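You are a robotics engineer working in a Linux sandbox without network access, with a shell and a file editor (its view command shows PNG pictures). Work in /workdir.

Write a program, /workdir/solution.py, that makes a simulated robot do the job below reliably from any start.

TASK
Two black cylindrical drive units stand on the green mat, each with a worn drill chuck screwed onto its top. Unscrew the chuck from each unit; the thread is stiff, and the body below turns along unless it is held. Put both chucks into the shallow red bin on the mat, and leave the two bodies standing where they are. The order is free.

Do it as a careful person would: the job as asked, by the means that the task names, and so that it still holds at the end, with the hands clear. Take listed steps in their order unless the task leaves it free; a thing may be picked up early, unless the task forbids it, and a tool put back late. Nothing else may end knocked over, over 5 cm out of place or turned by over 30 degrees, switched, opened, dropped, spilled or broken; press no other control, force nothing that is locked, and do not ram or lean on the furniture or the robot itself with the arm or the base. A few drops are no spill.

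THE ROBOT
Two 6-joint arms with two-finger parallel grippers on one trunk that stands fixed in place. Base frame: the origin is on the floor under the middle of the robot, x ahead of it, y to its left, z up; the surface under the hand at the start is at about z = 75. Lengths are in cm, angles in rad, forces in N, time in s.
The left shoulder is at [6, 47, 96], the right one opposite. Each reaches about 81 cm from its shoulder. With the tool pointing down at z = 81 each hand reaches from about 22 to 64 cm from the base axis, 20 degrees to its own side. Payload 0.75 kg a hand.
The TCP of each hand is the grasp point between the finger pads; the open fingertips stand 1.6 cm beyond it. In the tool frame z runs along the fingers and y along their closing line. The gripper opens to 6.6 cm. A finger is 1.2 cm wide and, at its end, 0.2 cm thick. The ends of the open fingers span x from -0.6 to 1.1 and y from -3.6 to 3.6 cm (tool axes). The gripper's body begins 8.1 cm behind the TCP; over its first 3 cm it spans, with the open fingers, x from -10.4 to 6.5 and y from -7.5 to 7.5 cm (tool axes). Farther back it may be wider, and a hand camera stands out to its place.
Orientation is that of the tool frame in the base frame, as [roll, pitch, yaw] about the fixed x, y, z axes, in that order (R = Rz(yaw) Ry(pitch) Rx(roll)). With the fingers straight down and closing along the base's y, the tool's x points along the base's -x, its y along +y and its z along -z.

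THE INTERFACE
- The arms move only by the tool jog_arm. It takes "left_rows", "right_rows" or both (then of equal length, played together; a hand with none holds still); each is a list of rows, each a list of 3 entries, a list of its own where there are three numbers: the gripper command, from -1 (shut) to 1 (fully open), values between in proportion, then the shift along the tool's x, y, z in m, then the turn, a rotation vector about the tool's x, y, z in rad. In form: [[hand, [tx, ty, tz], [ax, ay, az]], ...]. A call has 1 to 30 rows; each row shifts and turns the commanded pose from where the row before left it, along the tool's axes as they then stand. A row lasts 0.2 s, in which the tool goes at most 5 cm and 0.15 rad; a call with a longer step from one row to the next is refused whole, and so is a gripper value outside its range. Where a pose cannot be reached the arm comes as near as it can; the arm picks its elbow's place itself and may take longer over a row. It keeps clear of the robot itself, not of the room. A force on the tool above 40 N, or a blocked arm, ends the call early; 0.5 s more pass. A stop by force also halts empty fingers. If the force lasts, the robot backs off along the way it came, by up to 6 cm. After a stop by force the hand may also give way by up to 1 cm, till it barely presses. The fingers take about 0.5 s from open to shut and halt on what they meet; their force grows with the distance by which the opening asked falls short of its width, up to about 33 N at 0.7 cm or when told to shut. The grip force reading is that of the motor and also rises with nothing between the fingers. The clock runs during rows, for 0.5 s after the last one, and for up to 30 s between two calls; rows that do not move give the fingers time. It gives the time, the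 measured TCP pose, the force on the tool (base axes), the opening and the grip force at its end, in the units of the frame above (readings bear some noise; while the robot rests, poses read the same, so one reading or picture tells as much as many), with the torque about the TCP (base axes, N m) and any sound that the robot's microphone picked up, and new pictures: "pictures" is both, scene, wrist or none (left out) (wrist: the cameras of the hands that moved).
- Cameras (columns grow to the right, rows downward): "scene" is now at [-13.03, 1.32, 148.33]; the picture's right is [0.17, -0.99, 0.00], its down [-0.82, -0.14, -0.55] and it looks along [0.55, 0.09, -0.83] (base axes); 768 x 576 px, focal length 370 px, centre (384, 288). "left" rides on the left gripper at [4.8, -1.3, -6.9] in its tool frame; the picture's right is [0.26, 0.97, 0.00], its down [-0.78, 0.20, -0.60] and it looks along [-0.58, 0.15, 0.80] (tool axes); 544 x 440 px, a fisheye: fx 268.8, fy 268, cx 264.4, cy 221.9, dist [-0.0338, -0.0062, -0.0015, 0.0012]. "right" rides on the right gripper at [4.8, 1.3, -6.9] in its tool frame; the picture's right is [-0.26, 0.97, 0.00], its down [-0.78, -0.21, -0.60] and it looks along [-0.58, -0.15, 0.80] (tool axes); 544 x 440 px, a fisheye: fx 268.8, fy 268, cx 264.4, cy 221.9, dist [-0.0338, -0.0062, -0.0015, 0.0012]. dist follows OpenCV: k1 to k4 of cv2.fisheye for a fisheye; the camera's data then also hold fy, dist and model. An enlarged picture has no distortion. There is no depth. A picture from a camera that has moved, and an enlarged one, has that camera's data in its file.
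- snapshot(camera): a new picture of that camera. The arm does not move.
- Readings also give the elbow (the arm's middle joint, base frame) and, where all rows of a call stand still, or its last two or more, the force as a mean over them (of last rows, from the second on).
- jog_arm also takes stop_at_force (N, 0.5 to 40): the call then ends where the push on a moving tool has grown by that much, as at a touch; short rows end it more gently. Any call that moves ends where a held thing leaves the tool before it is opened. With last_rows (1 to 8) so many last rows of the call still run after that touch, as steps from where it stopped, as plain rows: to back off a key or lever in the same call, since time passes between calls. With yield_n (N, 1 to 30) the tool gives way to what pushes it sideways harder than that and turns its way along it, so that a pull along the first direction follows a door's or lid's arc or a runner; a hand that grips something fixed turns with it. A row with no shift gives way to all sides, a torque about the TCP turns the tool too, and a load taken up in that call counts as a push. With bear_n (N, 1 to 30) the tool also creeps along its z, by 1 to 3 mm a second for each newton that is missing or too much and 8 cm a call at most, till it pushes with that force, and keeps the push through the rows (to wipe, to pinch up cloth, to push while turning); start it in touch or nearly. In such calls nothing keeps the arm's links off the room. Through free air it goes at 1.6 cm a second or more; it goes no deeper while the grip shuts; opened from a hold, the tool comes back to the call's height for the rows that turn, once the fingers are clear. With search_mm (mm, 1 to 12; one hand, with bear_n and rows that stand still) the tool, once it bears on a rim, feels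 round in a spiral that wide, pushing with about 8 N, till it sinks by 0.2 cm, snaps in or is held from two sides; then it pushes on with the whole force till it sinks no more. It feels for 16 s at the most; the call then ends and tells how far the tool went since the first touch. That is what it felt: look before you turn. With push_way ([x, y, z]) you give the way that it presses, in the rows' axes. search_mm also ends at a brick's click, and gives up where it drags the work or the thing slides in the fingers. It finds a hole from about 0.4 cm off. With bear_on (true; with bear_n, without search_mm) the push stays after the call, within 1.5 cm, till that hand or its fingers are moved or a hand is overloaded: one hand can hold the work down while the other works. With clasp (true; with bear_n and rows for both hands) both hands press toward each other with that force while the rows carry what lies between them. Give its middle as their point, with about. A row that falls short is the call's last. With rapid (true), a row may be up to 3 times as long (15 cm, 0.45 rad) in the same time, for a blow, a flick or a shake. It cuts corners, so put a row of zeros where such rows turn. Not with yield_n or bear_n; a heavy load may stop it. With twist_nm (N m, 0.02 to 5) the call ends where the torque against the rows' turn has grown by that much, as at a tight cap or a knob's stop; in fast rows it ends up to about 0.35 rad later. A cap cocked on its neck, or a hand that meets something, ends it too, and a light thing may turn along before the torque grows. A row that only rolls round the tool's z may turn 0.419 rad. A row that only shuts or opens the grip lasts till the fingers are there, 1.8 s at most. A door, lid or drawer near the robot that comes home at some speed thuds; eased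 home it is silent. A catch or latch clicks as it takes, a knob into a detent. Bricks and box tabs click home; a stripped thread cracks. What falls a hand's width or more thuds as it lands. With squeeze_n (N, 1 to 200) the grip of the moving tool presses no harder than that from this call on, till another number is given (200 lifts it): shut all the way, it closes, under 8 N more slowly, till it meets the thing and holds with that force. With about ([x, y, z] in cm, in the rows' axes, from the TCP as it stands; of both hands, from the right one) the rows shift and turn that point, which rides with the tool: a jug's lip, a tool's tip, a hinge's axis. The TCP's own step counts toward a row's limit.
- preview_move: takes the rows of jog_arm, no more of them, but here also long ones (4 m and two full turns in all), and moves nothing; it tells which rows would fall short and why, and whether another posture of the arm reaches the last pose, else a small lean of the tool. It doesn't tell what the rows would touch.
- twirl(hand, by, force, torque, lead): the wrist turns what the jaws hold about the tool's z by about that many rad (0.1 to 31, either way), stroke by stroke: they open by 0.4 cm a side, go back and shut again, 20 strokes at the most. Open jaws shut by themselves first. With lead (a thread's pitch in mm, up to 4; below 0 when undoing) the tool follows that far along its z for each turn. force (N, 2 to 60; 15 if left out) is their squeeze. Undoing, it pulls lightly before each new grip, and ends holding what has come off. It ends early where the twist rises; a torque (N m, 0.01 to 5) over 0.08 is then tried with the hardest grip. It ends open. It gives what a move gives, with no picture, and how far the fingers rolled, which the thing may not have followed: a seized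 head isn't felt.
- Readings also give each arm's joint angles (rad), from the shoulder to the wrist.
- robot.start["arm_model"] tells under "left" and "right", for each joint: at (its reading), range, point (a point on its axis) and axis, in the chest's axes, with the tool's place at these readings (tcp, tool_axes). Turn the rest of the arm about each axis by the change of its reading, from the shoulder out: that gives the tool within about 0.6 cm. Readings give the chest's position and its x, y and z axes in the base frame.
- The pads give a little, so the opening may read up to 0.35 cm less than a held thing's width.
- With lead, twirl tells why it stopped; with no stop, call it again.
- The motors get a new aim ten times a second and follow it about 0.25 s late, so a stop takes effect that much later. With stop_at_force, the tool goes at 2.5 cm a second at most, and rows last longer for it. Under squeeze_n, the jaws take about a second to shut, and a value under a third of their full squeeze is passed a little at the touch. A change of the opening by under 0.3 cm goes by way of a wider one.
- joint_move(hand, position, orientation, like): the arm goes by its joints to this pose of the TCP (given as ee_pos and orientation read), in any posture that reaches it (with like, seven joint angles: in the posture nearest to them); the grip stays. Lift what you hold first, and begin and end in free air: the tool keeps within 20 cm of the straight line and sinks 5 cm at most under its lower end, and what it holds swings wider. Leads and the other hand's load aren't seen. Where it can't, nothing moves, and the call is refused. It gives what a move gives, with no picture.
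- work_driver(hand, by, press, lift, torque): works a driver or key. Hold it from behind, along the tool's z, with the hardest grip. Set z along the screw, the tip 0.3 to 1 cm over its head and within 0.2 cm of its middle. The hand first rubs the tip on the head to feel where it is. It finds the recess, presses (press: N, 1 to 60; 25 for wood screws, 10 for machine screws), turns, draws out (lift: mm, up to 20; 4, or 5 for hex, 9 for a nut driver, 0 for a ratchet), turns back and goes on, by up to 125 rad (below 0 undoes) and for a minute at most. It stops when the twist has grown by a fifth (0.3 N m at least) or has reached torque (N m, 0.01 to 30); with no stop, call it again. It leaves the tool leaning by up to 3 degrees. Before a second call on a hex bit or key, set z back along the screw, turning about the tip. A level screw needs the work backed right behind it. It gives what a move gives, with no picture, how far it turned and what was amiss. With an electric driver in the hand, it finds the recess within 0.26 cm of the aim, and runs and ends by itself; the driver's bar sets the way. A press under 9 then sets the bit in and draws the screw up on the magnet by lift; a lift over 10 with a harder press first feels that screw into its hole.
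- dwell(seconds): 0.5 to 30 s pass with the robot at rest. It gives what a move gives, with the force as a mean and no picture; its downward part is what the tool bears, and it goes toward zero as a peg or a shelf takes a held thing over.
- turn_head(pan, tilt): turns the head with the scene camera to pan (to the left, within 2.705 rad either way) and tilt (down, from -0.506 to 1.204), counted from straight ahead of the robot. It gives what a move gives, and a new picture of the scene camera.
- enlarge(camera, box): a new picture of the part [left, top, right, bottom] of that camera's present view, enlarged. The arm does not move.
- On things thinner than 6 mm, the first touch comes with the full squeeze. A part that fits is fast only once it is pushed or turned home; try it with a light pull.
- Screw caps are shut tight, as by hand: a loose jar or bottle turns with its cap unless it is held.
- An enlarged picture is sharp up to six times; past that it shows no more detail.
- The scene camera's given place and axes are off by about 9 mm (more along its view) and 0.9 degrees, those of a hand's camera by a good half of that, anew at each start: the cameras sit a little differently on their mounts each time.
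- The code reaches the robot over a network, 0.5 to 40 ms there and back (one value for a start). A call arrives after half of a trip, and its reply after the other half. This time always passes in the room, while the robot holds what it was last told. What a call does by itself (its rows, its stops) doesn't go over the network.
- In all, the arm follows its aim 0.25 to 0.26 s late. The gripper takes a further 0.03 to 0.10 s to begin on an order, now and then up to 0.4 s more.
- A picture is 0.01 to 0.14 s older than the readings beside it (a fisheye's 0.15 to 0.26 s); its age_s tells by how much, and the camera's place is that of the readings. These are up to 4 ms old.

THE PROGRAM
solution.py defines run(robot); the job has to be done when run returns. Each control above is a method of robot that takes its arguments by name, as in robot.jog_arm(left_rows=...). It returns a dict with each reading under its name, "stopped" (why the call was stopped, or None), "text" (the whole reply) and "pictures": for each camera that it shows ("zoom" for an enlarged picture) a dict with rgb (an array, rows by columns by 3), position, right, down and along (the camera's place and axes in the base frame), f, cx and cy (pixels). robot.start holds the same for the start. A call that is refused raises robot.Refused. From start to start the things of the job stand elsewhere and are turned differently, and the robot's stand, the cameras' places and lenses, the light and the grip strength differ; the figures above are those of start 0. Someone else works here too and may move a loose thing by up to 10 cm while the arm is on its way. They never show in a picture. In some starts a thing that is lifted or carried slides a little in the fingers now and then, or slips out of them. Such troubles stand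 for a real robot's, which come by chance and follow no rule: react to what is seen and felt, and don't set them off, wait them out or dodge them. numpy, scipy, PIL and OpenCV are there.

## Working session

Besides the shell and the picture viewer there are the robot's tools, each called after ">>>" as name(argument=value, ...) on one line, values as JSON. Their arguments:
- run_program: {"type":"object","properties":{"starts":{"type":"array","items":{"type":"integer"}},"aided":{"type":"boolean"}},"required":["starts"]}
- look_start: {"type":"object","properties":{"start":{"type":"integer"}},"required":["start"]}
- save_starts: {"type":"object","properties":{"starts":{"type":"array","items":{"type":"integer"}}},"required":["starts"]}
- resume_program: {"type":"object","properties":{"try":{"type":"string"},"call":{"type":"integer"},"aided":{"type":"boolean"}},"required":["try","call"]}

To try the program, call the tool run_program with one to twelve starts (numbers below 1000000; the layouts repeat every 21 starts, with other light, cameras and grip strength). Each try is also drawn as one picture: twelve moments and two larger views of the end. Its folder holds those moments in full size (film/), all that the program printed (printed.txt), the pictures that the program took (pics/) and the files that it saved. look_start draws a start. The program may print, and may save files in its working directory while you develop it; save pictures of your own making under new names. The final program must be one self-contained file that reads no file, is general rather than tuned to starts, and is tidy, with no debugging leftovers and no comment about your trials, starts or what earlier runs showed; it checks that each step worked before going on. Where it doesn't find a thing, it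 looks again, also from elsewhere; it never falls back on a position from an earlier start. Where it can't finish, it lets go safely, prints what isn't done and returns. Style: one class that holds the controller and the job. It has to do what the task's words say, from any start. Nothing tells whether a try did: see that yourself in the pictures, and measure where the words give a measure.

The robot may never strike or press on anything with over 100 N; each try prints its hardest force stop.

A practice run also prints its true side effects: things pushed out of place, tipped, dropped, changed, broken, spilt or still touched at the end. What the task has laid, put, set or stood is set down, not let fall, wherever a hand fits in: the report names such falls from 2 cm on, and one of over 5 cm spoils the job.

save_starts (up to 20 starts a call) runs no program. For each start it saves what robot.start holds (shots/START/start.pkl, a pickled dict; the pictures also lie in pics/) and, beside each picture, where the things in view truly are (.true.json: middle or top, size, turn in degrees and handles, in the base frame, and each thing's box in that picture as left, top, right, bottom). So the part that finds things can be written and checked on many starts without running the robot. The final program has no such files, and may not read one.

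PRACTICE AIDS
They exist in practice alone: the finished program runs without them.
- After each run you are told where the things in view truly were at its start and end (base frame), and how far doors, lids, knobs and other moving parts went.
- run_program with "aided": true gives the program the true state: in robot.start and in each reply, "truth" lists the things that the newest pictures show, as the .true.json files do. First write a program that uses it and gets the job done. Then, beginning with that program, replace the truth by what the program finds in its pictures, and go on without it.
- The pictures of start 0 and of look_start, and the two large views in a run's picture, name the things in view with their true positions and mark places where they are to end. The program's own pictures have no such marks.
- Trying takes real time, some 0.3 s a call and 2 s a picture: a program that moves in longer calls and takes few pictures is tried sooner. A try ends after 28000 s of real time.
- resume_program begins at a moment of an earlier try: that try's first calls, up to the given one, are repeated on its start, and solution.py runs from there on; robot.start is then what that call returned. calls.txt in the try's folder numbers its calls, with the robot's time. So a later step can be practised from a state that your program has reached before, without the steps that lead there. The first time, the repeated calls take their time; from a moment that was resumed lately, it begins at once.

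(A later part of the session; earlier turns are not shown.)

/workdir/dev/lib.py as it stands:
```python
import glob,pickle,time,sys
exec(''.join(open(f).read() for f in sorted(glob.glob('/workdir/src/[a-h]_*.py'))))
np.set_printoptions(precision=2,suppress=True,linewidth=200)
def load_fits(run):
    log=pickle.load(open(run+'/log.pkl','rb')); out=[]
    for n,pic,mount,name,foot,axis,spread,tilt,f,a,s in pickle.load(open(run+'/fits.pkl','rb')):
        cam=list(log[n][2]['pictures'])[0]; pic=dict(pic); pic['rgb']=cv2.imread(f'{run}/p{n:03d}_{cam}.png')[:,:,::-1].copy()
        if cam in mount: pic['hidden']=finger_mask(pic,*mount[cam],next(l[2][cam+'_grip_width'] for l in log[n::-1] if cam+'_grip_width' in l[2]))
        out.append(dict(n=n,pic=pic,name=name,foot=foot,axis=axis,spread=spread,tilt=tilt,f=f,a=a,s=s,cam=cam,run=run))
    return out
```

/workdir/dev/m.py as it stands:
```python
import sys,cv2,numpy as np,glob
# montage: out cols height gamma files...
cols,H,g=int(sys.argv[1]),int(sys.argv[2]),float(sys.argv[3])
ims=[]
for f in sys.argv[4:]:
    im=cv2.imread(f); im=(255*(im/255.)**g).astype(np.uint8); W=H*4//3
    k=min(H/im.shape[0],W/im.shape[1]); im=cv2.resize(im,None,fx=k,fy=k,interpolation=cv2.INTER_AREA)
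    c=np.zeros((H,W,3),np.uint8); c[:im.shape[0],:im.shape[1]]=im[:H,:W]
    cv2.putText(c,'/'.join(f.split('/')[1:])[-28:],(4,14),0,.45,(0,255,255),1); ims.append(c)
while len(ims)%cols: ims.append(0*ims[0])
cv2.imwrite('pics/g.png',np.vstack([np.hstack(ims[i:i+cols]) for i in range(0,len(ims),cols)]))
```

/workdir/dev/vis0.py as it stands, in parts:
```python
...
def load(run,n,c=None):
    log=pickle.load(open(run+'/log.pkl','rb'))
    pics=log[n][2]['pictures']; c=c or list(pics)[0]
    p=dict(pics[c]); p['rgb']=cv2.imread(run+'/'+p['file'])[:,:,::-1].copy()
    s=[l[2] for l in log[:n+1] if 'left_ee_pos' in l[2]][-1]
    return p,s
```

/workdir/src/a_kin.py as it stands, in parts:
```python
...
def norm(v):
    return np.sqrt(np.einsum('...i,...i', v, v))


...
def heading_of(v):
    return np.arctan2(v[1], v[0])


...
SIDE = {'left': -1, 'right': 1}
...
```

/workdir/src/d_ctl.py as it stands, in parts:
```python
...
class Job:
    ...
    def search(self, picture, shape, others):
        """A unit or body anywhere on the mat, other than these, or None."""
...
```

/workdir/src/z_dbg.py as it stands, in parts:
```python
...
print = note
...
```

```bash
cd /workdir; cat > dev/stops.py <<'E'
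import sys,pickle,re
import numpy as np
np.set_printoptions(precision=1,suppress=True,linewidth=200)
for run in sys.argv[1:]:
    L=open(run+'/log.txt').read().split('\n'); phase=''; print('==',run)
    for i,l in enumerate(L):
        if re.match('SURVEY|SLIDE|REACH|UNSCREW|DELIVER|FETCH',l): phase=l[:40]
        if '>>' in l and 'stopped' in l:
            nxt=next((m for m in L[i+1:i+6] if 'glide' not in m and '>>' not in m),'')
            g=next((m for m in L[i+1:i+3] if 'glide' in m),'')
            m=re.search(r'>> (\d+) \w+ stopped in row (\d+) \((\w+)',l)
            print(m.groups() if m else l[:80],'OTHERARM' if 'other arm' in l else '',phase,'|',nxt[:34],'|',g[g.find('p ['):g.find('qmiss')],g[g.find(' q ['):])
E
python3 dev/stops.py runs/021_start{0,1,2,3,6,7,9,11,16} | cut -c1-230
```

```text
== runs/021_start0
('71', '6', 'left')  REACH 43 left heading -80 pitch 18 |   PULL False 0.01 -0.01 | p [49.  -7.4 85.3] miss [-0.12  0.11 -1.42]   q [ 0.9   1.28 -1.07 -0.42  0.86] w 3.78
== runs/021_start1
('237', '5', 'right')  REACH 219 right heading 85 pitch 18 |   PULL False 0.04 0.03 | p [55.7  2.  85.8] miss [-0.25 -0.23 -1.35]   q [ 1.11  0.86 -1.69 -0.88  1.37] w 3.83
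('271', '5', 'right')  REACH 219 right heading 85 pitch 18 |   PULL False 0.06 0.01 | p [55.7  1.9 85.8] miss [-0.24 -0.16 -1.36]   q [ 1.12  0.84 -1.7  -0.91  1.4 ] w 3.81
('284', '5', 'right')  REACH 219 right heading 85 pitch 18 |   PULL False 0.01 -0.01 | p [55.6  1.9 85.9] miss [-0.12 -0.12 -1.36]   q [ 1.11  0.86 -1.7  -0.89  1.39] w 3.84
== runs/021_start2
('90', '5', 'left')  REACH 43 left heading -75 pitch 18 |   PULL False -0.01 -0.02 | p [53.1 -7.8 85.6] miss [-0.06  0.11 -1.41]   q [ 1.02  1.08 -1.17 -0.49  1.  ] w 3.4
('120', '5', 'left')  REACH 43 left heading -75 pitch 18 |   PULL False 0.01 0.03 | p [53.  -7.8 85.6] miss [ 0.02  0.11 -1.36]   q [ 1.03  1.09 -1.07 -0.52  0.91] w 3.4
('139', '5', 'left')  REACH 43 left heading -75 pitch 18 |   PULL False 0.00 0.01 | p [53.1 -8.  85.8] miss [-0.06  0.17 -1.39]   q [ 1.03  1.07 -1.13 -0.51  0.97] w 3.39
== runs/021_start3
('424', '5', 'left')  REACH 369 left heading -90 pitch 18 |   PULL False 0.02 0.01 | p [55.4  1.2 84.7] miss [ 0.01 -0.01 -1.4 ]   q [ 0.85  1.48  0.13 -0.47 -0.12] w 3.8
('433', '5', 'left')  REACH 369 left heading -90 pitch 18 |   PULL False 0.01 0.00 | p [55.1  1.6 85.2] miss [-0.01  0.03 -1.39]   q [ 0.84  1.51  0.12 -0.52 -0.09] w 3.94
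== runs/021_start6
('58', '5', 'right')  REACH 40 right heading 75 pitch 18 |   PULL False -0.03 0.00 | p [47.5 11.6 86.7] miss [-0.05 -0.07 -1.41]   q [ 0.99  1.1  -1.25 -0.48  1.07] w 3.75
('69', '5', 'right')  REACH 40 right heading 75 pitch 18 |   PULL False -0.01 0.01 | p [47.6 12.  86.9] miss [-0.09 -0.08 -1.4 ]   q [ 0.99  1.07 -1.34 -0.45  1.17] w 3.87
('87', '3', 'right') OTHERARM REACH 40 right heading 75 pitch 18 |   closed right 4.06 | p [49.  13.1 85.6] miss [-0.63  0.31  0.01]   q [ 1.12  0.86  1.5  -0.53 -1.32] w 6.58
('93', '6', 'right')  REACH 40 right heading 75 pitch 18 |   PULL False 0.01 0.00 | p [49.  13.4 86.5] miss [-0.06 -0.05 -1.39]   q [ 1.07  0.9  -1.55 -0.42  1.37] w 4.05
('104', '5', 'right')  REACH 40 right heading 75 pitch 18 |   PULL False -0.01 0.01 | p [49.8 14.3 86.5] miss [-0.07 -0.09 -1.42]   q [ 1.14  0.75 -1.75 -0.44  1.6 ] w 4.14
('237', '11', 'right') OTHERARM REACH 165 right heading 75 pitch 18 |    fit 238 U foot [46.63 10.1  74. | p [45.1 10.1 85.2] miss [-0.97  0.44 -0.44]   q [ 0.95  1.22  1.24 -0.58 -1.03] w 6.56
('249', '4', 'right') OTHERARM REACH 165 right heading 75 pitch 18 |   closed right 4.1 | p [47.  11.3 85.3] miss [-0.58  0.2  -0.43]   q [ 1.01  1.07  1.4  -0.54 -1.15] w 6.57
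('310', '5', 'left')  REACH 291 left heading -70 pitch 18 |   PULL False -0.03 -0.02 | p [60.9 -0.4 86.3] miss [-0.01  0.09 -1.39]   q [ 0.99  1.12 -2.18  0.39  2.34] w 3.41
('318', '4', 'left')  REACH 291 left heading -70 pitch 18 |   PULL False 0.00 0.01 | p [60.9 -0.4 86. ] miss [-0.04  0.14 -1.4 ]   q [ 1.    1.12 -2.24  0.4   2.4 ] w 3.38
('346', '5', 'left')  REACH 291 left heading -70 pitch 18 |   PULL False -0.01 0.02 | p [60.9 -0.4 86. ] miss [-0.12  0.13 -1.41]   q [ 1.    1.11 -2.19  0.4   2.34] w 3.35
('364', '5', 'left')  REACH 291 left heading -70 pitch 18 |   PULL False 0.02 -0.00 | p [60.9 -0.6 86.2] miss [-0.1   0.16 -1.37]   q [ 1.    1.1  -2.17  0.39  2.33] w 3.37
('383', '5', 'left')  REACH 291 left heading -70 pitch 18 |   PULL False -0.03 0.02 | p [60.9 -0.7 86.3] miss [-0.07  0.05 -1.39]   q [ 1.    1.1  -2.2   0.4   2.35] w 3.38
('392', '5', 'left')  REACH 291 left heading -70 pitch 18 |   PULL False -0.02 -0.01 | p [60.9 -0.7 86. ] miss [ 0.01  0.04 -1.41]   q [ 1.01  1.1  -2.18  0.39  2.34] w 3.37
('400', '4', 'left')  REACH 291 left heading -70 pitch 18 |   PULL False -0.02 -0.02 | p [60.8 -0.6 86.2] miss [-0.04  0.15 -1.35]   q [ 1.    1.11 -2.2   0.4   2.35] w 3.38
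('411', '5', 'left')  REACH 291 left heading -70 pitch 18 |   PULL False -0.01 -0.01 | p [60.9 -0.7 86.4] miss [-0.04  0.15 -1.38]   q [ 1.    1.1  -2.17  0.39  2.31] w 3.38
('437', '5', 'left')  REACH 291 left heading -70 pitch 18 |   PULL False 0.01 0.03 | p [60.7 -0.5 85.8] miss [-0.01  0.1  -1.37]   q [ 1.    1.12 -2.21  0.4   2.36] w 3.39
('491', '5', 'left')  REACH 291 left heading -70 pitch 18 |   PULL False 0.00 0.01 | p [60.6 -0.6 85.8] miss [-0.05  0.2  -1.39]   q [ 1.    1.12 -2.2   0.39  2.34] w 3.4
('510', '6', 'left')  REACH 291 left heading -70 pitch 18 |   PULL False -0.00 0.00 | p [60.6 -0.7 86.8] miss [-0.07  0.19 -1.38]   q [ 0.98  1.12 -2.21  0.39  2.37] w 3.36
('521', '5', 'left')  REACH 291 left heading -70 pitch 18 |   PULL False 0.01 -0.02 | p [60.4 -0.6 86.1] miss [-0.04  0.17 -1.37]   q [ 0.99  1.13 -2.21  0.39  2.36] w 3.4
('529', '5', 'left')  REACH 291 left heading -70 pitch 18 |   PULL False -0.01 0.00 | p [60.3 -0.4 86.3] miss [-0.07  0.05 -1.41]   q [ 0.98  1.15 -2.25  0.41  2.39] w 3.39
== runs/021_start7
('77', '6', 'right')  REACH 54 right heading 100 pitch 18 |   PULL False -0.02 0.01 | p [40.7 10.3 86. ] miss [-0.1  -0.19 -1.39]   q [ 1.    1.1  -1.55 -0.91  1.15] w 3.62
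('95', '5', 'right')  REACH 54 right heading 100 pitch 18 |   PULL False 0.03 0.03 | p [40.7 10.2 86.1] miss [-0.13 -0.07 -1.37]   q [ 1.    1.09 -1.57 -0.92  1.17] w 3.65
('155', '5', 'right')  REACH 54 right heading 100 pitch 18 |   PULL False 0.02 0.00 | p [40.8 10.2 85.6] miss [ 0.   -0.11 -1.37]   q [ 1.01  1.1  -1.54 -0.91  1.16] w 3.68
('174', '5', 'right')  REACH 54 right heading 100 pitch 18 |   PULL False -0.01 0.00 | p [40.7 10.7 86.2] miss [-0.23 -0.15 -1.4 ]   q [ 1.02  1.07 -1.56 -0.92  1.18] w 3.63
('267', '6', 'right')  REACH 241 right heading 70 pitch 18 |   PULL False 0.01 0.03 | p [58.2 -0.2 85.8] miss [-0.1 -0.1 -1.4]   q [ 1.    1.11  1.76  0.65 -2.02] w 3.67
('294', '6', 'right')  REACH 241 right heading 70 pitch 18 |   PULL False -0.04 -0.02 | p [58.3 -0.  85.9] miss [-0.1  -0.03 -1.43]   q [ 1.    1.1   1.76  0.65 -2.02] w 3.64
('313', '5', 'right')  REACH 241 right heading 70 pitch 18 |   PULL False 0.00 0.00 | p [58.3 -0.  86.2] miss [-0.07 -0.02 -1.39]   q [ 1.    1.09  1.77  0.66 -2.02] w 3.65
('323', '5', 'right')  REACH 241 right heading 70 pitch 18 |   PULL False 0.02 0.01 | p [58.2 -0.2 86. ] miss [-0.12 -0.09 -1.4 ]   q [ 1.    1.1   1.76  0.65 -2.02] w 3.65
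('421', '5', 'right')  REACH 241 right heading 70 pitch 18 |   PULL False -0.03 -0.03 | p [58.4  0.2 86.4] miss [-0.11 -0.   -1.42]   q [ 1.01  1.09  1.8   0.66 -2.03] w 3.66
('466', '5', 'right')  REACH 241 right heading 70 pitch 18 |   PULL False -0.04 -0.01 | p [58.6  0.5 86.5] miss [-0.14 -0.05 -1.45]   q [ 1.01  1.07  1.76  0.64 -2.  ] w 3.63
('520', '5', 'right')  REACH 241 right heading 70 pitch 18 |   PULL False -0.00 0.01 | p [58.4  0.3 85.7] miss [-0.1  -0.07 -1.41]   q [ 1.02  1.08  1.8   0.65 -2.06] w 3.7
('528', '5', 'right')  REACH 241 right heading 70 pitch 18 |   PULL False 0.02 0.02 | p [58.6  0.5 86.3] miss [-0.06 -0.05 -1.4 ]   q [ 1.02  1.06  1.76  0.65 -2.02] w 3.62
== runs/021_start9
('134', '6', 'left')  REACH 41 left heading -90 pitch 18 |   PULL False 0.02 0.01 | p [54.3  1.7 85. ] miss [ 0.01  0.   -1.39]   q [ 0.82  1.54  0.09 -0.5  -0.06] w 3.88
== runs/021_start11
('265', '4', 'left')  REACH 206 left heading -75 pitch 18 |   PULL False 0.02 0.03 | p [58.9  0.5 86. ] miss [-0.09  0.12 -1.31]   q [ 0.92  1.29  0.57 -0.4  -0.5 ] w 3.82
== runs/021_start16
('64', '6', 'left')  REACH 45 left heading -75 pitch 18 |   PULL False -0.03 0.00 | p [48.6 -9.1 86.6] miss [-0.05  0.09 -1.43]   q [ 0.95  1.17 -1.25 -0.54  1.  ] w 3.41
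('352', '5', 'left')  REACH 255 left heading -80 pitch 18 |   PULL False -0.01 -0.01 | p [56.3 -2.8 86.1] miss [-0.05  0.03 -1.4 ]   q [ 0.92  1.27  0.4  -0.33 -0.35] w 3.38
('378', '5', 'left')  REACH 255 left heading -80 pitch 18 |   PULL False 0.00 0.01 | p [56.1 -2.8 86.3] miss [-0.03  0.02 -1.43]   q [ 0.9   1.28  0.43 -0.31 -0.38] w 3.42
('386', '4', 'left')  REACH 255 left heading -80 pitch 18 |   PULL False -0.02 -0.02 | p [56.  -2.8 85.7] miss [-0.09  0.04 -1.41]   q [ 0.92  1.28  0.43 -0.32 -0.38] w 3.39
```

```bash
cd /workdir; cat > dev/t_force.py <<'E'
exec(open('dev/lib.py').read())
run=sys.argv[1]; log=pickle.load(open(run+'/log.pkl','rb'))
for n in range(int(sys.argv[2]),int(sys.argv[3])):
    name,args,r=log[n]
    if 'left_ee_pos' not in r: print(n,name); continue
    h=[k[:-5] for k in (args or {}) if k.endswith('_rows')]
    print(n,name,h,len(args[h[0]+'_rows']) if h else '', 'STOP' if r['stopped'] else '', *[f"{s[0]} p{np.array(r[s+'_ee_pos'])} F{np.array(r[s+'_ft_force']).round(0)} w{r[s+'_grip_width']}" for s in SIDE])
E
python3 dev/t_force.py runs/021_start6 300 350 | cut -c1-200
```

```text
300 jog_arm ['left'] 4  l p[60.93 -0.89 86.99] F[ 4. -1. -0.] w6.55 r p[60.84  0.83 79.84] F[ 1.  0. -0.] w4.06
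301 jog_arm ['left'] 4  l p[60.93 -0.85 86.65] F[-2.  2.  2.] w6.6 r p[60.84  0.83 79.84] F[ 2.  2. -1.] w4.06
302 snapshot
303 jog_arm ['left'] 12  l p[60.81 -0.53 85.85] F[-0.  2. -2.] w6.55 r p[60.85  0.82 79.83] F[ 0.  1. -0.] w4.06
304 snapshot
305 jog_arm ['left'] 12  l p[60.66 -0.58 86.34] F[-10.   7.   4.] w6.6 r p[60.85  0.81 79.83] F[ 0.  2. -0.] w4.06
306 snapshot
307 jog_arm ['left'] 4  l p[60.74 -0.71 86.46] F[-4.  3.  1.] w6.6 r p[60.85  0.81 79.83] F[ 1.  1. -0.] w4.06
308 jog_arm ['left'] 1  l p[60.55 -0.89 86.51] F[-6.  2.  1.] w3.41 r p[60.93  0.76 79.84] F[-2.  1. -0.] w4.06
309 jog_arm ['left'] 12  l p[60.96 -0.5  86.27] F[ 1. -2.  1.] w3.41 r p[60.93  0.74 79.82] F[-1.  1.  0.] w4.04
310 jog_arm ['left'] 6 STOP l p[60.89 -0.38 86.28] F[ 0. -1. -0.] w3.41 r p[60.85  0.82 79.86] F[4. 1. 0.] w4.04
311 jog_arm ['left'] 4  l p[60.9  -0.58 86.29] F[ 5. -3.  0.] w3.41 r p[60.93  0.73 79.86] F[ 3.  2. -1.] w4.04
312 jog_arm ['left'] 1  l p[60.91 -0.57 86.3 ] F[-1.  1.  0.] w6.61 r p[60.93  0.72 79.86] F[3. 1. 1.] w4.04
313 jog_arm ['left'] 12  l p[60.5  -0.69 85.67] F[-8.  5.  1.] w6.61 r p[60.93  0.72 79.86] F[3. 1. 1.] w4.04
314 snapshot
315 jog_arm ['left'] 4  l p[60.67 -1.03 86.25] F[-3.  1.  1.] w6.61 r p[60.94  0.7  79.86] F[ 3.  2. -0.] w4.04
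316 jog_arm ['left'] 1  l p[60.54 -1.14 86.2 ] F[11. -5. -0.] w3.38 r p[60.97  0.65 79.84] F[ 3.  0. -0.] w4.06
317 jog_arm ['left'] 12  l p[61.   -0.57 85.99] F[ 3. -5.  0.] w3.38 r p[60.96  0.69 79.87] F[2. 1. 1.] w4.06
318 jog_arm ['left'] 6 STOP l p[60.89 -0.39 85.99] F[-2.  2.  0.] w3.38 r p[60.82  0.86 79.87] F[ 2.  2. -0.] w4.04
319 jog_arm ['left'] 4  l p[60.94 -0.58 85.98] F[-4.  1.  0.] w3.38 r p[60.93  0.74 79.85] F[ 4.  1. -0.] w4.04
320 jog_arm ['left'] 1  l p[61.21 -0.26 85.94] F[ 3. -3.  0.] w6.57 r p[60.93  0.74 79.85] F[2. 1. 0.] w4.04
321 jog_arm ['right'] 1  l p[61.21 -0.25 85.92] F[ 2. -2.  0.] w6.57 r p[60.92  0.74 79.83] F[-2. -1.  1.] w5.72
322 jog_arm ['right'] 1  l p[61.21 -0.24 85.9 ] F[ 3. -2.  0.] w6.57 r p[60.93  0.73 79.83] F[-1. -2.  1.] w4.02
323 jog_arm ['left'] 12  l p[60.93 -0.87 86.58] F[-9.  6.  3.] w6.57 r p[60.94  0.73 79.83] F[-1. -2.  1.] w4.02
324 snapshot
325 jog_arm ['left'] 4  l p[60.85 -0.91 86.61] F[11. -7. -3.] w6.56 r p[60.93  0.74 79.83] F[-2. -1. -0.] w4.02
326 jog_arm ['left'] 1  l p[60.58 -1.15 86.61] F[-10.   5.   1.] w3.39 r p[60.96  0.73 79.85] F[-1. -2.  0.] w4.02
327 jog_arm ['left'] 12  l p[61.03 -0.63 86.36] F[-6.  4.  2.] w3.39 r p[60.94  0.75 79.84] F[ 1. -1.  0.] w4.02
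328 jog_arm ['left'] 6  l p[60.9  -0.31 86.47] F[ 6. -2. -8.] w3.39 r p[60.79  0.94 79.94] F[-2.  0.  1.] w4.02
329 jog_arm ['left'] 4  l p[61.07 -0.61 86.41] F[-4.  2.  1.] w3.39 r p[60.97  0.68 79.87] F[-0. -1.  1.] w4.02
330 jog_arm ['left'] 1  l p[61.25 -0.45 86.51] F[ 6. -5. -1.] w6.59 r p[60.97  0.67 79.86] F[-1. -2.  1.] w4.02
331 jog_arm ['left'] 12  l p[60.97 -0.79 86.46] F[-11.   7.   4.] w6.59 r p[60.98  0.66 79.85] F[-1. -2.  1.] w4.02
332 snapshot
333 jog_arm ['left'] 4  l p[60.7  -0.94 86.32] F[-12.   8.   2.] w6.59 r p[60.98  0.66 79.85] F[ 0. -0.  1.] w4.02
334 jog_arm ['left'] 1  l p[60.61 -1.1  86.37] F[-10.   5.  -1.] w3.36 r p[60.98  0.66 79.85] F[ 0. -1.  0.] w4.02
335 jog_arm ['left'] 12  l p[60.99 -0.53 86.16] F[ 0. -0. -0.] w3.36 r p[60.93  0.72 79.86] F[-1. -2.  0.] w4.02
336 jog_arm ['left'] 6  l p[60.83 -0.34 86.18] F[10. -7. -9.] w3.37 r p[60.75  0.95 79.87] F[-1. -0.  2.] w4.02
337 jog_arm ['left'] 4  l p[61.07 -0.59 86.19] F[ 5. -3.  0.] w3.36 r p[60.98  0.68 79.88] F[ 1. -1. -0.] w4.02
338 jog_arm ['left'] 1  l p[61.07 -0.6  86.18] F[-2.  2.  1.] w6.55 r p[60.98  0.68 79.87] F[-0. -1.  0.] w4.02
339 jog_arm ['left'] 12  l p[60.8  -0.8  86.49] F[2. 1. 1.] w6.55 r p[60.98  0.68 79.87] F[ 0. -1.  0.] w4.02
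340 snapshot
341 jog_arm ['left'] 4  l p[61.18 -0.73 86.74] F[10. -7. -3.] w6.55 r p[60.98  0.67 79.86] F[ 0. -1. -0.] w4.02
342 jog_arm ['left'] 4  l p[60.37 -1.03 85.87] F[-18.  11.   5.] w6.55 r p[60.98  0.67 79.86] F[-0. -1.  0.] w4.02
343 jog_arm ['left'] 4  l p[60.79 -0.96 86.2 ] F[ 4. -3. -4.] w6.55 r p[60.99  0.67 79.86] F[-0. -0. -0.] w4.02
344 jog_arm ['left'] 1  l p[60.57 -1.14 86.18] F[ 16. -10.   0.] w3.35 r p[60.99  0.67 79.85] F[ 0. -0.  1.] w4.02
345 jog_arm ['left'] 12  l p[61.03 -0.63 85.98] F[-11.   7.  -0.] w3.35 r p[60.95  0.72 79.87] F[ 1. -0.  0.] w4.02
346 jog_arm ['left'] 6 STOP l p[60.86 -0.45 85.97] F[-0.  2.  0.] w3.35 r p[60.79  0.89 79.87] F[4. 4. 0.] w4.02
347 jog_arm ['left'] 4  l p[61.02 -0.63 86.  ] F[-1.  0.  2.] w3.35 r p[60.97  0.7  79.87] F[ 4.  1. -0.] w4.02
348 jog_arm ['left'] 1  l p[61.3  -0.3  85.93] F[-4.  3. -0.] w6.58 r p[60.97  0.7  79.87] F[ 2.  1. -0.] w4.02
349 jog_arm ['right'] 1  l p[61.31 -0.29 85.92] F[-3.  2.  1.] w6.58 r p[60.89  0.81 79.84] F[ 1. -2.  0.] w5.75
```

```bash
cd /workdir; sed -n '/^UNSCREW/,/^DELIVER/p' runs/021_start6/log.txt | grep -v "glide" | cut -c1-170 | head -125
```

```text
UNSCREW 29
REACH 29 left heading -100 pitch 24
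   fit 32 U foot [45.96  8.65 74.32] moved [-2.4  -2.59 -0.12] tilt [-1.1  1.8] score 0.51
   fit 32 U foot [32.93 18.38 75.23] moved [-0.54 -0.54  0.91] tilt [-1.6  2.2] score 0.11
   fit 35 U foot [46.45  8.86 75.2 ] moved [0.35 0.2  0.88] tilt [-2.2  1.7] score 0.39
   fit 37 U foot [46.31  9.03 75.2 ] moved [-0.14  0.08  0.  ] tilt [-2.2  1. ] score 0.38
  offset [ 1.51 -1.11  0.2 ] [ 1.51 -1.11  0.2 ]
  closed left 3.83
REACH 40 right heading 75 pitch 18
   fit 43 U foot [46.91 11.68 75.23] moved [1.81 1.45 0.23] tilt [-2.3 -0.7] score 0.39
   fit 43 U foot [35.81 22.46 76.15] moved [1.21 0.43 0.91] tilt [-4.2 -0.9] score 0.04
   fit 45 U foot [48.54 11.45 75.84] moved [ 1.7  -0.27  0.61] tilt [-1.7 -1. ] score 0.45
   fit 47 U foot [48.28 11.56 75.8 ] moved [-0.23  0.07 -0.04] tilt [-1.5 -1.3] score 0.41
  offset [3.48 1.42 0.8 ] [3.48 1.42 0.8 ]
   fit 49 U foot [48.03 11.77 75.7 ] moved [-0.24  0.09 -0.1 ] tilt [-1.5 -2.3] score 0.43
   fit 51 U foot [48.95 10.49 74.89] moved [ 0.91 -0.93 -0.81] tilt [-1.6  0.4] score 0.34
  closed right 4.39
   truth 57 d [58.7, 1.0, 78.6] 13/0 k [58.7, 1.0, 85.5] 13/0 p [36.8, -5.5, 77.2] -180/0 d [46.3, 11.7, 78.6] 164/1 k [46.3, 11.8, 85.5] -159/1
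   >> 58 jog_arm stopped in row 5 (right hand): the force on the tool passed its limit at 40 N (the readings are from after the stop); the commanded pose is now the measu
  PULL False -0.03 0.00
   fit 62 U foot [48.96 10.87 74.99] moved [0.02 0.47 0.09] tilt [-1.5  1.2] score 0.34
  closed right 4.07
   truth 68 d [58.7, 1.0, 78.6] 13/0 k [58.7, 1.0, 85.5] 13/0 p [36.8, -5.5, 77.2] -180/0 d [46.5, 12.3, 78.7] 167/1 k [46.5, 12.5, 85.6] -120/1
   >> 69 jog_arm stopped in row 5 (right hand): the force on the tool passed its limit at 40 N (the readings are from after the stop); the commanded pose is now the measu
  PULL False -0.01 0.01
  closed left 3.62
   fit 75 U foot [49.45 11.52 74.87] moved [ 0.55  0.66 -0.11] tilt [-1.1  1.2] score 0.34
  closed right 4.28
   truth 81 d [58.7, 1.0, 78.6] 13/0 k [58.7, 1.0, 85.5] 13/0 p [36.8, -5.5, 77.2] -180/0 d [47.0, 13.1, 78.6] 173/1 k [47.0, 13.1, 85.6] -74/1
  PULL False -0.02 -0.01
   fit 86 U foot [49.72 12.46 74.77] moved [ 0.31  0.99 -0.1 ] tilt [-0.7  1.6] score 0.33
   >> 87 jog_arm stopped in row 3 (right hand): the force on the tool passed its limit at 40 N (the readings are from after the stop) (hand on the other arm); the command
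  closed right 4.06
   truth 92 d [58.7, 1.0, 78.6] 13/0 k [58.7, 1.0, 85.5] 13/0 p [36.8, -5.5, 77.2] -180/0 d [48.3, 14.7, 78.6] 176/0 k [48.3, 14.7, 85.5] -28/0
   >> 93 jog_arm stopped in row 6 (right hand): the force on the tool passed its limit at 40 N (the readings are from after the stop); the commanded pose is now the measu
  PULL False 0.01 0.00
   fit 97 U foot [50.41 13.63 74.74] moved [ 0.79  1.17 -0.03] tilt [0.1 1.5] score 0.24
  closed right 4.6
   truth 103 d [58.7, 1.0, 78.6] 13/0 k [58.7, 1.0, 85.5] 13/0 p [36.8, -5.5, 77.2] -180/0 d [49.0, 15.6, 78.6] 178/1 k [49.2, 15.6, 85.6] 12/1
   >> 104 jog_arm stopped in row 5 (right hand): the force on the tool passed its limit at 40 N (the readings are from after the stop); the commanded pose is now the meas
  PULL False -0.01 0.01
  closed left 3.51
   >> 109 jog_arm right hand out of reach, approached as far as the arm can: row 5 (row 5: the arm can't take that pose from this posture; short by 1.6 cm and 0.07 rad)
   fit 110 U foot [51.02 15.33 75.24] moved [0.6  1.51 0.5 ] tilt [-0.  0.] score 0.22
TROUBLE 110 a pose is out of reach
   truth 111 d [58.7, 1.0, 78.6] 13/0 k [58.7, 1.0, 85.5] 13/0 p [36.8, -5.5, 77.2] -180/0 d [49.1, 15.7, 78.6] 178/0 k [49.1, 15.7, 85.6] 12/0
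Trying again: a pose is out of reach
TROUBLE 115 the right hand does not get to its pose
   truth 116 d [58.7, 1.0, 78.6] 13/0 k [58.7, 1.0, 85.5] 13/0 p [36.8, -5.5, 77.2] -180/0 d [48.8, 15.2, 78.6] 178/0 k [48.8, 15.2, 85.6] 13/0
   fit 127 U foot [57.35 -0.18 74.99] moved [-0.01  0.   -0.  ] tilt [-0. -0.] score 0.35
   fit 127 B foot [57.1  -0.18 74.99] moved [-0.26  0.01 -0.  ] tilt [-0. -0.] score 0.34
   fit 128 U foot [48.28 15.9  74.99] moved [ 3.47  5.76 -0.  ] tilt [-0. -0.] score 0.26
   fit 128 B foot [45.94 15.48 75.  ] moved [1.14 5.35 0.  ] tilt [ 0. -0.] score 0.05
   truth 128 d [58.7, 1.0, 78.6] 13/0 k [58.7, 1.0, 85.5] 13/0 p [36.8, -5.5, 77.2] -180/0 d [49.1, 17.1, 78.6] -150/0 k [49.1, 17.1, 85.6] 52/0
SURVEY 128 bin [35.82 -6.23] 180 contents 0 ('U', array([57.35, -0.18]), array([57.34, -0.18])) ('U', array([48.28, 15.9 ]), array([50.95,  8.63]))
SLIDE 128 [48.28 15.9 ] [41.5  7.5]
REACH 128 left heading -70 pitch 24
   fit 131 U foot [49.31 14.95 74.2 ] moved [-0.46  0.23 -0.99] tilt [0.1 0.6] score 0.48
   fit 131 U foot [40.24 31.03 74.2 ] moved [-0. -0. -0.] tilt [0.1 0.6] score 0.00
   fit 133 U foot [50.59 15.19 75.57] moved [1.05 0.31 1.36] tilt [-1.6  1.2] score 0.36
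   fit 135 U foot [50.48 15.33 75.34] moved [-0.18  0.22 -0.24] tilt [-2.2  1.8] score 0.35
  offset [ 2.2  -0.57  0.34] [ 2.2  -0.57  0.34]
  closed left 3.83
   truth 144 d [58.7, 1.0, 78.6] 13/0 k [58.7, 1.0, 85.5] 13/0 p [36.8, -5.5, 77.2] -180/0 d [42.8, 8.5, 78.6] -149/0 k [42.8, 8.5, 85.6] 53/0
   fit 152 U foot [57.35 -0.19 74.99] moved [-0. -0. -0.] tilt [-0. -0.] score 0.35
   fit 152 B foot [57.11 -0.18 74.99] moved [-0.24  0.01 -0.  ] tilt [-0. -0.] score 0.30
   fit 153 U foot [41.9   7.48 74.99] moved [ 0.29  0.03 -0.  ] tilt [-0. -0.] score 0.34
   fit 153 B foot [41.96  7.48 74.99] moved [ 0.35  0.03 -0.  ] tilt [-0. -0.] score 0.19
   truth 153 d [58.7, 1.0, 78.6] 13/0 k [58.7, 1.0, 85.5] 13/0 p [36.8, -5.5, 77.2] -180/0 d [42.8, 8.5, 78.6] -149/0 k [42.8, 8.5, 85.6] 53/0
SURVEY 153 bin [35.81 -6.33] 180 contents 0 ('U', array([57.35, -0.19]), array([57.34, -0.18])) ('U', array([41.9 ,  7.48]), array([50.95,  8.63]))
UNSCREW 153
REACH 153 left heading -105 pitch 24
   fit 156 U foot [43.03  6.08 74.28] moved [-1.32 -0.63 -1.06] tilt [-1.9  1.5] score 0.55
   fit 156 U foot [28.52 13.17 73.14] moved [ 1.15 -0.56 -1.14] tilt [-0.4  1.8] score 0.03
   fit 158 U foot [43.38  6.28 75.24] moved [0.33 0.16 0.96] tilt [-2.1  1.2] score 0.29
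   fit 160 U foot [43.2   6.41 75.05] moved [-0.24  0.07 -0.19] tilt [-2.6  0.8] score 0.34
  offset [ 1.3  -1.08  0.06] [ 1.3  -1.08  0.06]
  closed left 3.8
REACH 165 right heading 75 pitch 18
   fit 168 U foot [42.94  9.34 75.17] moved [-2.25  0.32 -0.63] tilt [ 1.4 -0.9] score 0.42
   fit 168 U foot [26.59 16.77 74.45] moved [-0.81 -0.25 -0.72] tilt [ 2. -1.] score 0.01
   fit 173 U foot [45.33  8.71 75.81] moved [ 2.05 -0.52  0.64] tilt [-1.2 -0.1] score 0.39
   fit 175 U foot [45.6   8.68 75.81] moved [-0.03 -0.01 -0.02] tilt [-3.6  0.1] score 0.34
  offset [3.7  1.19 0.82] [3.7  1.19 0.82]
   fit 179 U foot [44.91  9.   75.63] moved [-0.42  0.08 -0.17] tilt [-1.5 -1.8] score 0.41
   fit 181 U foot [45.49  7.56 75.01] moved [ 0.67 -1.09 -0.62] tilt [-0.8  1. ] score 0.36
  closed right 3.82
   truth 187 d [58.7, 1.0, 78.6] 13/0 k [58.7, 1.0, 85.5] 13/0 p [36.8, -5.5, 77.2] -180/0 d [43.2, 9.1, 78.7] -144/1 k [43.1, 9.1, 85.6] 96/1
  PULL False 0.03 0.00
   fit 192 U foot [45.4   7.78 74.96] moved [-0.15  0.33 -0.05] tilt [-1.2  1.8] score 0.32
  closed right 3.86
   truth 197 d [58.7, 1.0, 78.6] 13/0 k [58.7, 1.0, 85.5] 13/0 p [36.8, -5.5, 77.2] -180/0 d [43.2, 9.3, 78.7] -138/1 k [43.0, 9.4, 85.6] 135/1
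  PULL False -0.02 0.02
  closed left 3.66
   fit 204 U foot [45.47  8.05 74.89] moved [ 0.07  0.22 -0.07] tilt [-1.2  1.4] score 0.34
  closed right 3.82
   truth 210 d [58.7, 1.0, 78.6] 13/0 k [58.7, 1.0, 85.5] 13/0 p [36.8, -5.5, 77.2] -180/0 d [43.1, 9.4, 78.7] -134/1 k [43.1, 9.5, 85.7] -179/1
  PULL False 0.00 0.04
   fit 215 U foot [46.11  8.57 74.96] moved [0.49 0.57 0.07] tilt [-2.4  1.9] score 0.30
  closed right 3.78
   truth 221 d [58.7, 1.0, 78.6] 13/0 k [58.7, 1.0, 85.5] 13/0 p [36.8, -5.5, 77.2] -180/0 d [43.6, 10.2, 78.7] -132/1 k [43.5, 10.3, 85.7] -133/1
  PULL False -0.01 -0.02
   fit 226 U foot [46.19  9.23 74.91] moved [ 0.27  0.68 -0.04] tilt [-0.9  2. ] score 0.28
  closed right 4.28
   truth 231 d [58.7, 1.0, 78.6] 13/0 k [58.7, 1.0, 85.5] 13/0 p [36.8, -5.5, 77.2] -180/0 d [44.1, 10.8, 78.6] -132/0 k [44.2, 10.9, 85.6] -97/0
  PULL False -0.02 -0.03
  closed left 3.54
   >> 237 jog_arm stopped in row 11 (right hand): the force on the tool passed its limit at 40 N (the readings are from after the stop) (hand on the other arm); the comma
   fit 238 U foot [46.63 10.1  74.84] moved [ 0.64  0.8  -0.07] tilt [0.6 1.4] score 0.26
  closed right 4.37
   truth 243 d [58.7, 1.0, 78.6] 13/0 k [58.7, 1.0, 85.5] 13/0 p [36.8, -5.5, 77.2] -180/0 d [45.4, 12.2, 78.7] -131/1 k [45.5, 12.2, 85.7] -57/1
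  PULL False 0.04 0.00
   fit 248 U foot [47.24 10.89 74.91] moved [0.72 0.7  0.06] tilt [1.5 0.6] score 0.24
   >> 249 jog_arm stopped in row 4 (right hand): the force on the tool passed its limit at 40 N (the readings are from after the stop) (hand on the other arm); the comman
  closed right 4.1
   truth 253 d [58.7, 1.0, 78.6] 13/0 k [58.7, 1.0, 85.5] 13/0 p [36.8, -5.5, 77.2] -180/0 d [46.2, 13.1, 78.6] -130/1 k [46.3, 13.1, 85.7] -16/2
  PULL True 1.44 2.51 2.56
DELIVER 256
UNSCREW 280
REACH 280 right heading 60 pitch 24
   fit 283 U foot [59.65  1.74 74.69] moved [-1.35  0.65 -1.11] tilt [ 0.5 -0.7] score 0.52
   fit 283 U foot [ 71.5  -10.25  74.04] moved [-0.42  0.83 -0.64] tilt [ 0.3 -0.6] score -0.01
   fit 285 U foot [61.12  0.73 75.51] moved [ 1.17 -0.98  0.82] tilt [-1.8 -0.4] score 0.41
   fit 287 U foot [61.05  0.78 75.63] moved [-0.03 -0.06  0.12] tilt [-1.5 -1.3] score 0.38
  offset [3.69 0.97 0.64] [3.69 0.97 0.64]
```

View /workdir/runs/021_start6/film.png

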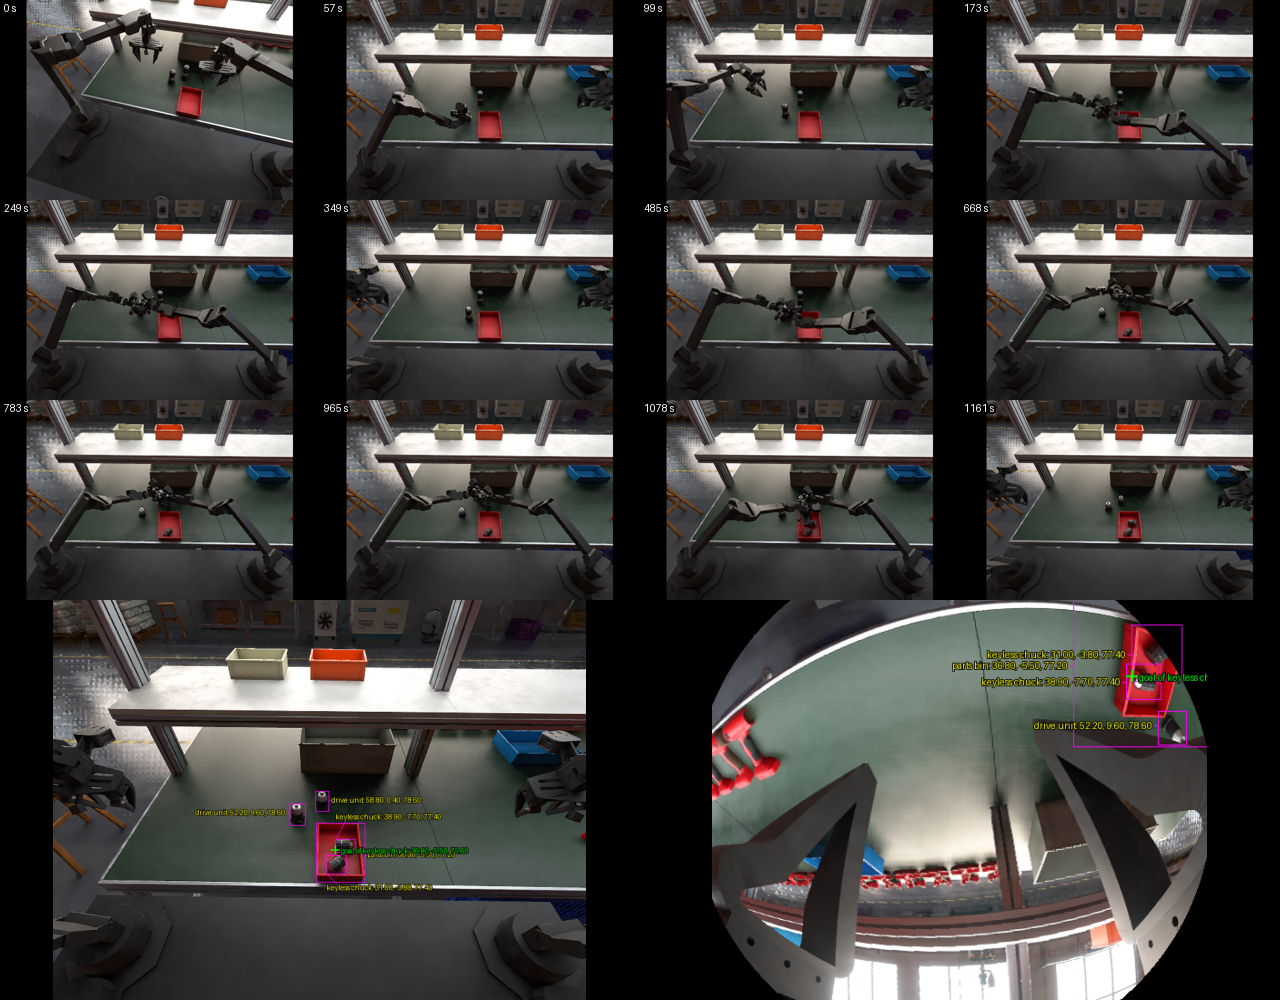

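```bash
cd /workdir; cat > dev/t_force.py <<'E'
exec(open('dev/lib.py').read())
run=sys.argv[1]; log=pickle.load(open(run+'/log.pkl','rb'))
for n in range(int(sys.argv[2]),int(sys.argv[3])):
    name,args,r=log[n]
    if 'left_ee_pos' not in r:
        print(n,name,*[(t['name'][0],t['centre']) for t in r.get('truth',[]) if t['name']=='drive unit' and norm(np.array(t['centre'][:2])-log[n-1][2].get('left_ee_pos',[0,0,0])[:2])<6]); continue
    h=[k[:-5] for k in (args or {}) if k.endswith('_rows')]
    def hd(s):
        R=Rotation.from_euler('xyz',r[s+'_orientation']).as_matrix(); return '%.0f/%.0f'%(np.degrees(heading_of(R[:,2])),np.degrees(np.arcsin(-R[2,2])))
    print(n,h[0][0] if h else name,len(args[h[0]+'_rows']) if h else '', 'STOP' if r['stopped'] else '', *[f"{s[0]} {np.array(r[s+'_ee_pos']).round(1)} {hd(s)} F{np.array(r[s+'_ft_force']).round().astype(int)} w{r[s+'_grip_width']}" for s in SIDE])
E
python3 dev/t_force.py runs/021_start6 46 111 | cut -c1-160; python3 dev/m.py 4 300 .7 runs/021_start6/p0{49,51,62,75,86,97}_right.png runs/021_start6/p11{0_right,1_scene}.png
```

```text
46 r 6  l [46.   9.  79.5] -99/23 F[-1  1  0] w3.83 r [46.8  7.4 88.1] 75/17 F[4 3 0] w6.6
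47 snapshot ('d', [45.9, 11.2, 78.6])
48 r 8  l [46.   9.  79.5] -99/23 F[0 0 1] w3.83 r [48.2 11.3 86.7] 75/16 F[2 2 0] w6.6
49 snapshot ('d', [45.9, 11.2, 78.6])
50 r 12  l [46.5  9.5 79.6] -99/23 F[3 4 0] w3.83 r [47.5 11.5 86.2] 30/16 F[ 0  6 -2] w6.55
51 snapshot ('d', [46.4, 11.7, 78.6])
52 r 4  l [46.5  9.5 79.6] -99/23 F[4 4 0] w3.83 r [47.7 11.5 86. ] 31/17 F[-1  1  2] w6.59
53 r 4  l [46.5  9.4 79.6] -99/23 F[4 2 0] w3.83 r [47.8 11.3 85.9] 31/17 F[-8 -7  3] w6.59
54 r 4  l [46.5  9.4 79.6] -99/23 F[4 1 0] w3.83 r [47.8 11.4 86. ] 31/16 F[-1  3 -2] w6.59
55 r 4  l [46.5  9.4 79.6] -99/23 F[4 2 0] w3.83 r [47.8 11.3 85.8] 30/17 F[-4  0  1] w6.59
56 r 1  l [46.4  9.4 79.6] -99/23 F[7 2 1] w3.81 r [47.4 11.8 86. ] 31/16 F[-4  3  1] w4.39
57 r 12  l [46.3  9.2 79.5] -99/24 F[5 0 0] w3.72 r [47.6 11.7 86.7] 75/17 F[ 2 -2  2] w3.75
58 r 6 STOP l [46.2  9.1 79.5] -99/24 F[-2  0  0] w3.71 r [47.5 11.6 86.7] 75/18 F[ 0 -2  1] w3.75
59 r 4  l [46.3  9.2 79.5] -99/24 F[-5  1  0] w3.71 r [47.6 11.7 86.7] 75/17 F[-3 -2  0] w3.75
60 r 1  l [46.3  9.2 79.5] -99/24 F[-4  2  1] w3.71 r [47.7 11.6 86.6] 75/18 F[1 1 1] w6.62
61 r 12  l [46.6  9.4 79.5] -98/24 F[-2  3  0] w3.71 r [47.8 11.3 86. ] 31/17 F[-4  5  1] w6.62
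62 snapshot ('d', [46.5, 12.0, 78.6])
63 r 4  l [46.8  9.7 79.5] -98/24 F[-1  5  1] w3.71 r [48.  11.7 86. ] 30/17 F[ -6 -10   2] w6.61
64 r 4  l [46.8  9.7 79.5] -98/24 F[0 4 1] w3.71 r [48.  11.7 85.9] 30/17 F[-3 -2  0] w6.62
65 r 4  l [46.8  9.7 79.5] -98/24 F[1 4 0] w3.71 r [48.  11.6 85.8] 30/17 F[-4 -2  2] w6.62
66 r 4  l [46.8  9.7 79.5] -98/24 F[2 4 0] w3.71 r [48.1 11.7 85.9] 30/18 F[-4 -3  1] w6.62
67 r 1  l [46.7  9.6 79.6] -98/23 F[5 4 2] w3.72 r [47.5 12.2 86.2] 31/17 F[-7 -5  3] w4.07
68 r 12  l [46.4  9.2 79.6] -99/23 F[2 1 1] w3.62 r [47.7 12.  86.9] 75/18 F[1 0 0] w3.87
69 r 6 STOP l [46.3  9.1 79.6] -99/23 F[-3  0  0] w3.62 r [47.6 12.  86.9] 75/19 F[-2 -2  1] w3.87
70 r 4  l [46.4  9.2 79.5] -99/23 F[-7  2  1] w3.62 r [47.7 12.  86.9] 75/19 F[4 4 1] w3.85
71 r 1  l [46.4  9.2 79.5] -99/24 F[-6  1  2] w3.62 r [47.7 12.  87. ] 75/18 F[3 4 0] w6.61
72 l 1  l [46.4  9.2 79.5] -99/23 F[-3  2  2] w5.72 r [47.7 12.  86.9] 75/18 F[3 3 0] w6.61
73 l 1  l [46.4  9.2 79.6] -99/23 F[-4  1  1] w3.62 r [47.7 12.  86.9] 75/18 F[2 4 0] w6.61
74 r 12  l [47.   9.9 79.5] -98/23 F[-1  5  1] w3.62 r [48.  11.9 86. ] 31/17 F[ 0  6 -1] w6.55
75 snapshot ('d', [47.0, 12.8, 78.6])
76 r 4  l [47.5 10.3 79.6] -97/23 F[ 2  9 -1] w3.62 r [48.5 12.4 86. ] 30/18 F[-10 -16   5] w6.58
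77 r 4  l [47.5 10.3 79.6] -97/23 F[3 8 0] w3.62 r [48.6 12.4 85.9] 30/17 F[-5 -6  1] w6.58
78 r 4  l [47.5 10.3 79.6] -97/23 F[3 8 1] w3.62 r [48.6 12.3 86. ] 30/17 F[0 7 0] w6.57
79 r 4  l [47.5 10.3 79.6] -97/23 F[3 8 1] w3.62 r [48.6 12.4 85.8] 30/18 F[-5 -9  2] w6.55
80 r 1  l [47.1 10.  79.6] -98/23 F[5 7 1] w3.69 r [48.  12.9 86. ] 31/17 F[-3  0  1] w4.28
81 r 12  l [46.9  9.5 79.6] -98/23 F[2 3 2] w3.54 r [48.2 12.8 86.7] 75/18 F[-3 -3  3] w3.79
82 r 6  l [46.8  9.4 79.6] -98/23 F[2 1 1] w3.54 r [48.1 12.8 86.7] 75/19 F[ -2  -1 -11] w3.79
83 r 4  l [46.8  9.6 79.6] -98/23 F[2 3 0] w3.54 r [48.2 12.9 86.7] 75/18 F[4 4 0] w3.79
84 r 1  l [46.6  9.3 79.6] -99/23 F[2 2 0] w3.54 r [48.1 12.9 86.6] 75/18 F[ 4  4 -2] w6.61
85 r 12  l [47.4 10.2 79.6] -97/23 F[4 8 0] w3.54 r [48.4 12.3 85.6] 30/18 F[-4  1  4] w6.54
86 snapshot ('d', [47.5, 13.7, 78.6])
87 r 4 STOP l [48.2 11.  79.6] -96/23 F[-1  0  0] w3.54 r [49.  13.1 85.6] 30/18 F[11 19 -5] w6.58
88 r 4  l [48.2 11.1 79.6] -96/23 F[0 1 0] w3.54 r [49.1 13.1 85.6] 30/19 F[-6 -4  4] w6.61
89 r 4  l [48.3 11.2 79.6] -96/23 F[0 2 0] w3.54 r [49.2 13.2 85.6] 30/18 F[ 1  3 -2] w6.6
90 r 4  l [48.3 11.2 79.6] -96/23 F[0 2 0] w3.54 r [49.1 13.2 85.6] 30/18 F[ 2  8 -1] w6.61
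91 r 1  l [48.4 11.3 79.6] -96/23 F[2 2 0] w3.54 r [48.8 13.4 85.5] 30/18 F[-2  2  1] w4.06
92 r 12  l [48.3 11.1 79.5] -96/23 F[4 1 0] w3.55 r [49.1 13.4 86.5] 74/19 F[ 0 -4  2] w4.05
93 r 6 STOP l [48.2 11.1 79.5] -96/23 F[-7  1  1] w3.55 r [49.  13.4 86.5] 74/20 F[-2 -3  1] w4.05
94 r 4  l [48.2 11.1 79.5] -96/23 F[3 0 0] w3.55 r [49.1 13.4 86.4] 74/19 F[-2 -2  1] w4.05
95 r 1  l [48.2 11.1 79.5] -96/23 F[2 0 0] w3.55 r [49.1 13.4 86.4] 74/20 F[-2 -2  0] w6.61
96 r 12  l [48.4 11.3 79.5] -96/23 F[1 2 1] w3.55 r [49.2 13.2 85.5] 30/18 F[ -8 -11   4] w6.61
97 snapshot ('d', [48.4, 14.9, 78.6])
98 r 4  l [49.3 12.3 79.6] -94/23 F[4 8 0] w3.55 r [49.9 14.4 85.7] 31/19 F[ 1  4 -2] w6.52
99 r 4  l [49.3 12.3 79.6] -94/23 F[5 8 1] w3.55 r [49.9 14.4 85.6] 30/19 F[-6 -4  2] w6.56
100 r 4  l [49.3 12.3 79.6] -94/23 F[4 8 0] w3.55 r [49.9 14.4 85.6] 30/18 F[-3 -3  0] w6.55
101 r 4  l [49.3 12.3 79.5] -94/23 F[4 8 0] w3.55 r [49.9 14.4 85.6] 30/19 F[ -8 -13   4] w6.58
102 r 1  l [49.2 12.2 79.5] -94/23 F[6 7 0] w3.55 r [49.5 14.8 85.6] 31/19 F[-12 -15   4] w4.6
103 r 12  l [49.1 12.  79.5] -94/23 F[3 6 0] w3.54 r [49.9 14.4 86.5] 75/20 F[ 3 -4  1] w4.13
104 r 6 STOP l [49.1 12.  79.5] -94/23 F[-8  2  2] w3.54 r [49.8 14.3 86.5] 75/21 F[-5 -5  2] w4.14
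105 r 4  l [49.1 12.  79.5] -94/24 F[-7  3  1] w3.54 r [49.9 14.3 86.5] 75/20 F[3 3 0] w4.13
106 r 1  l [49.1 12.  79.5] -95/24 F[-5  2  1] w3.54 r [49.9 14.4 86.6] 75/20 F[ 9  8 -3] w6.61
107 l 1  l [49.1 12.  79.5] -95/24 F[-1  0  0] w5.83 r [49.9 14.4 86.6] 75/20 F[ 8  8 -2] w6.61
108 l 1  l [49.1 12.  79.5] -95/23 F[-3  0  1] w3.51 r [49.8 14.4 86.5] 75/20 F[-3 -5  1] w6.61
109 r 12  l [49.2 12.1 79.5] -94/23 F[-7  1  1] w3.51 r [50.  14.3 85.8] 55/20 F[ 8 23 -9] w6.61
110 snapshot ('d', [49.1, 15.7, 78.6])
```

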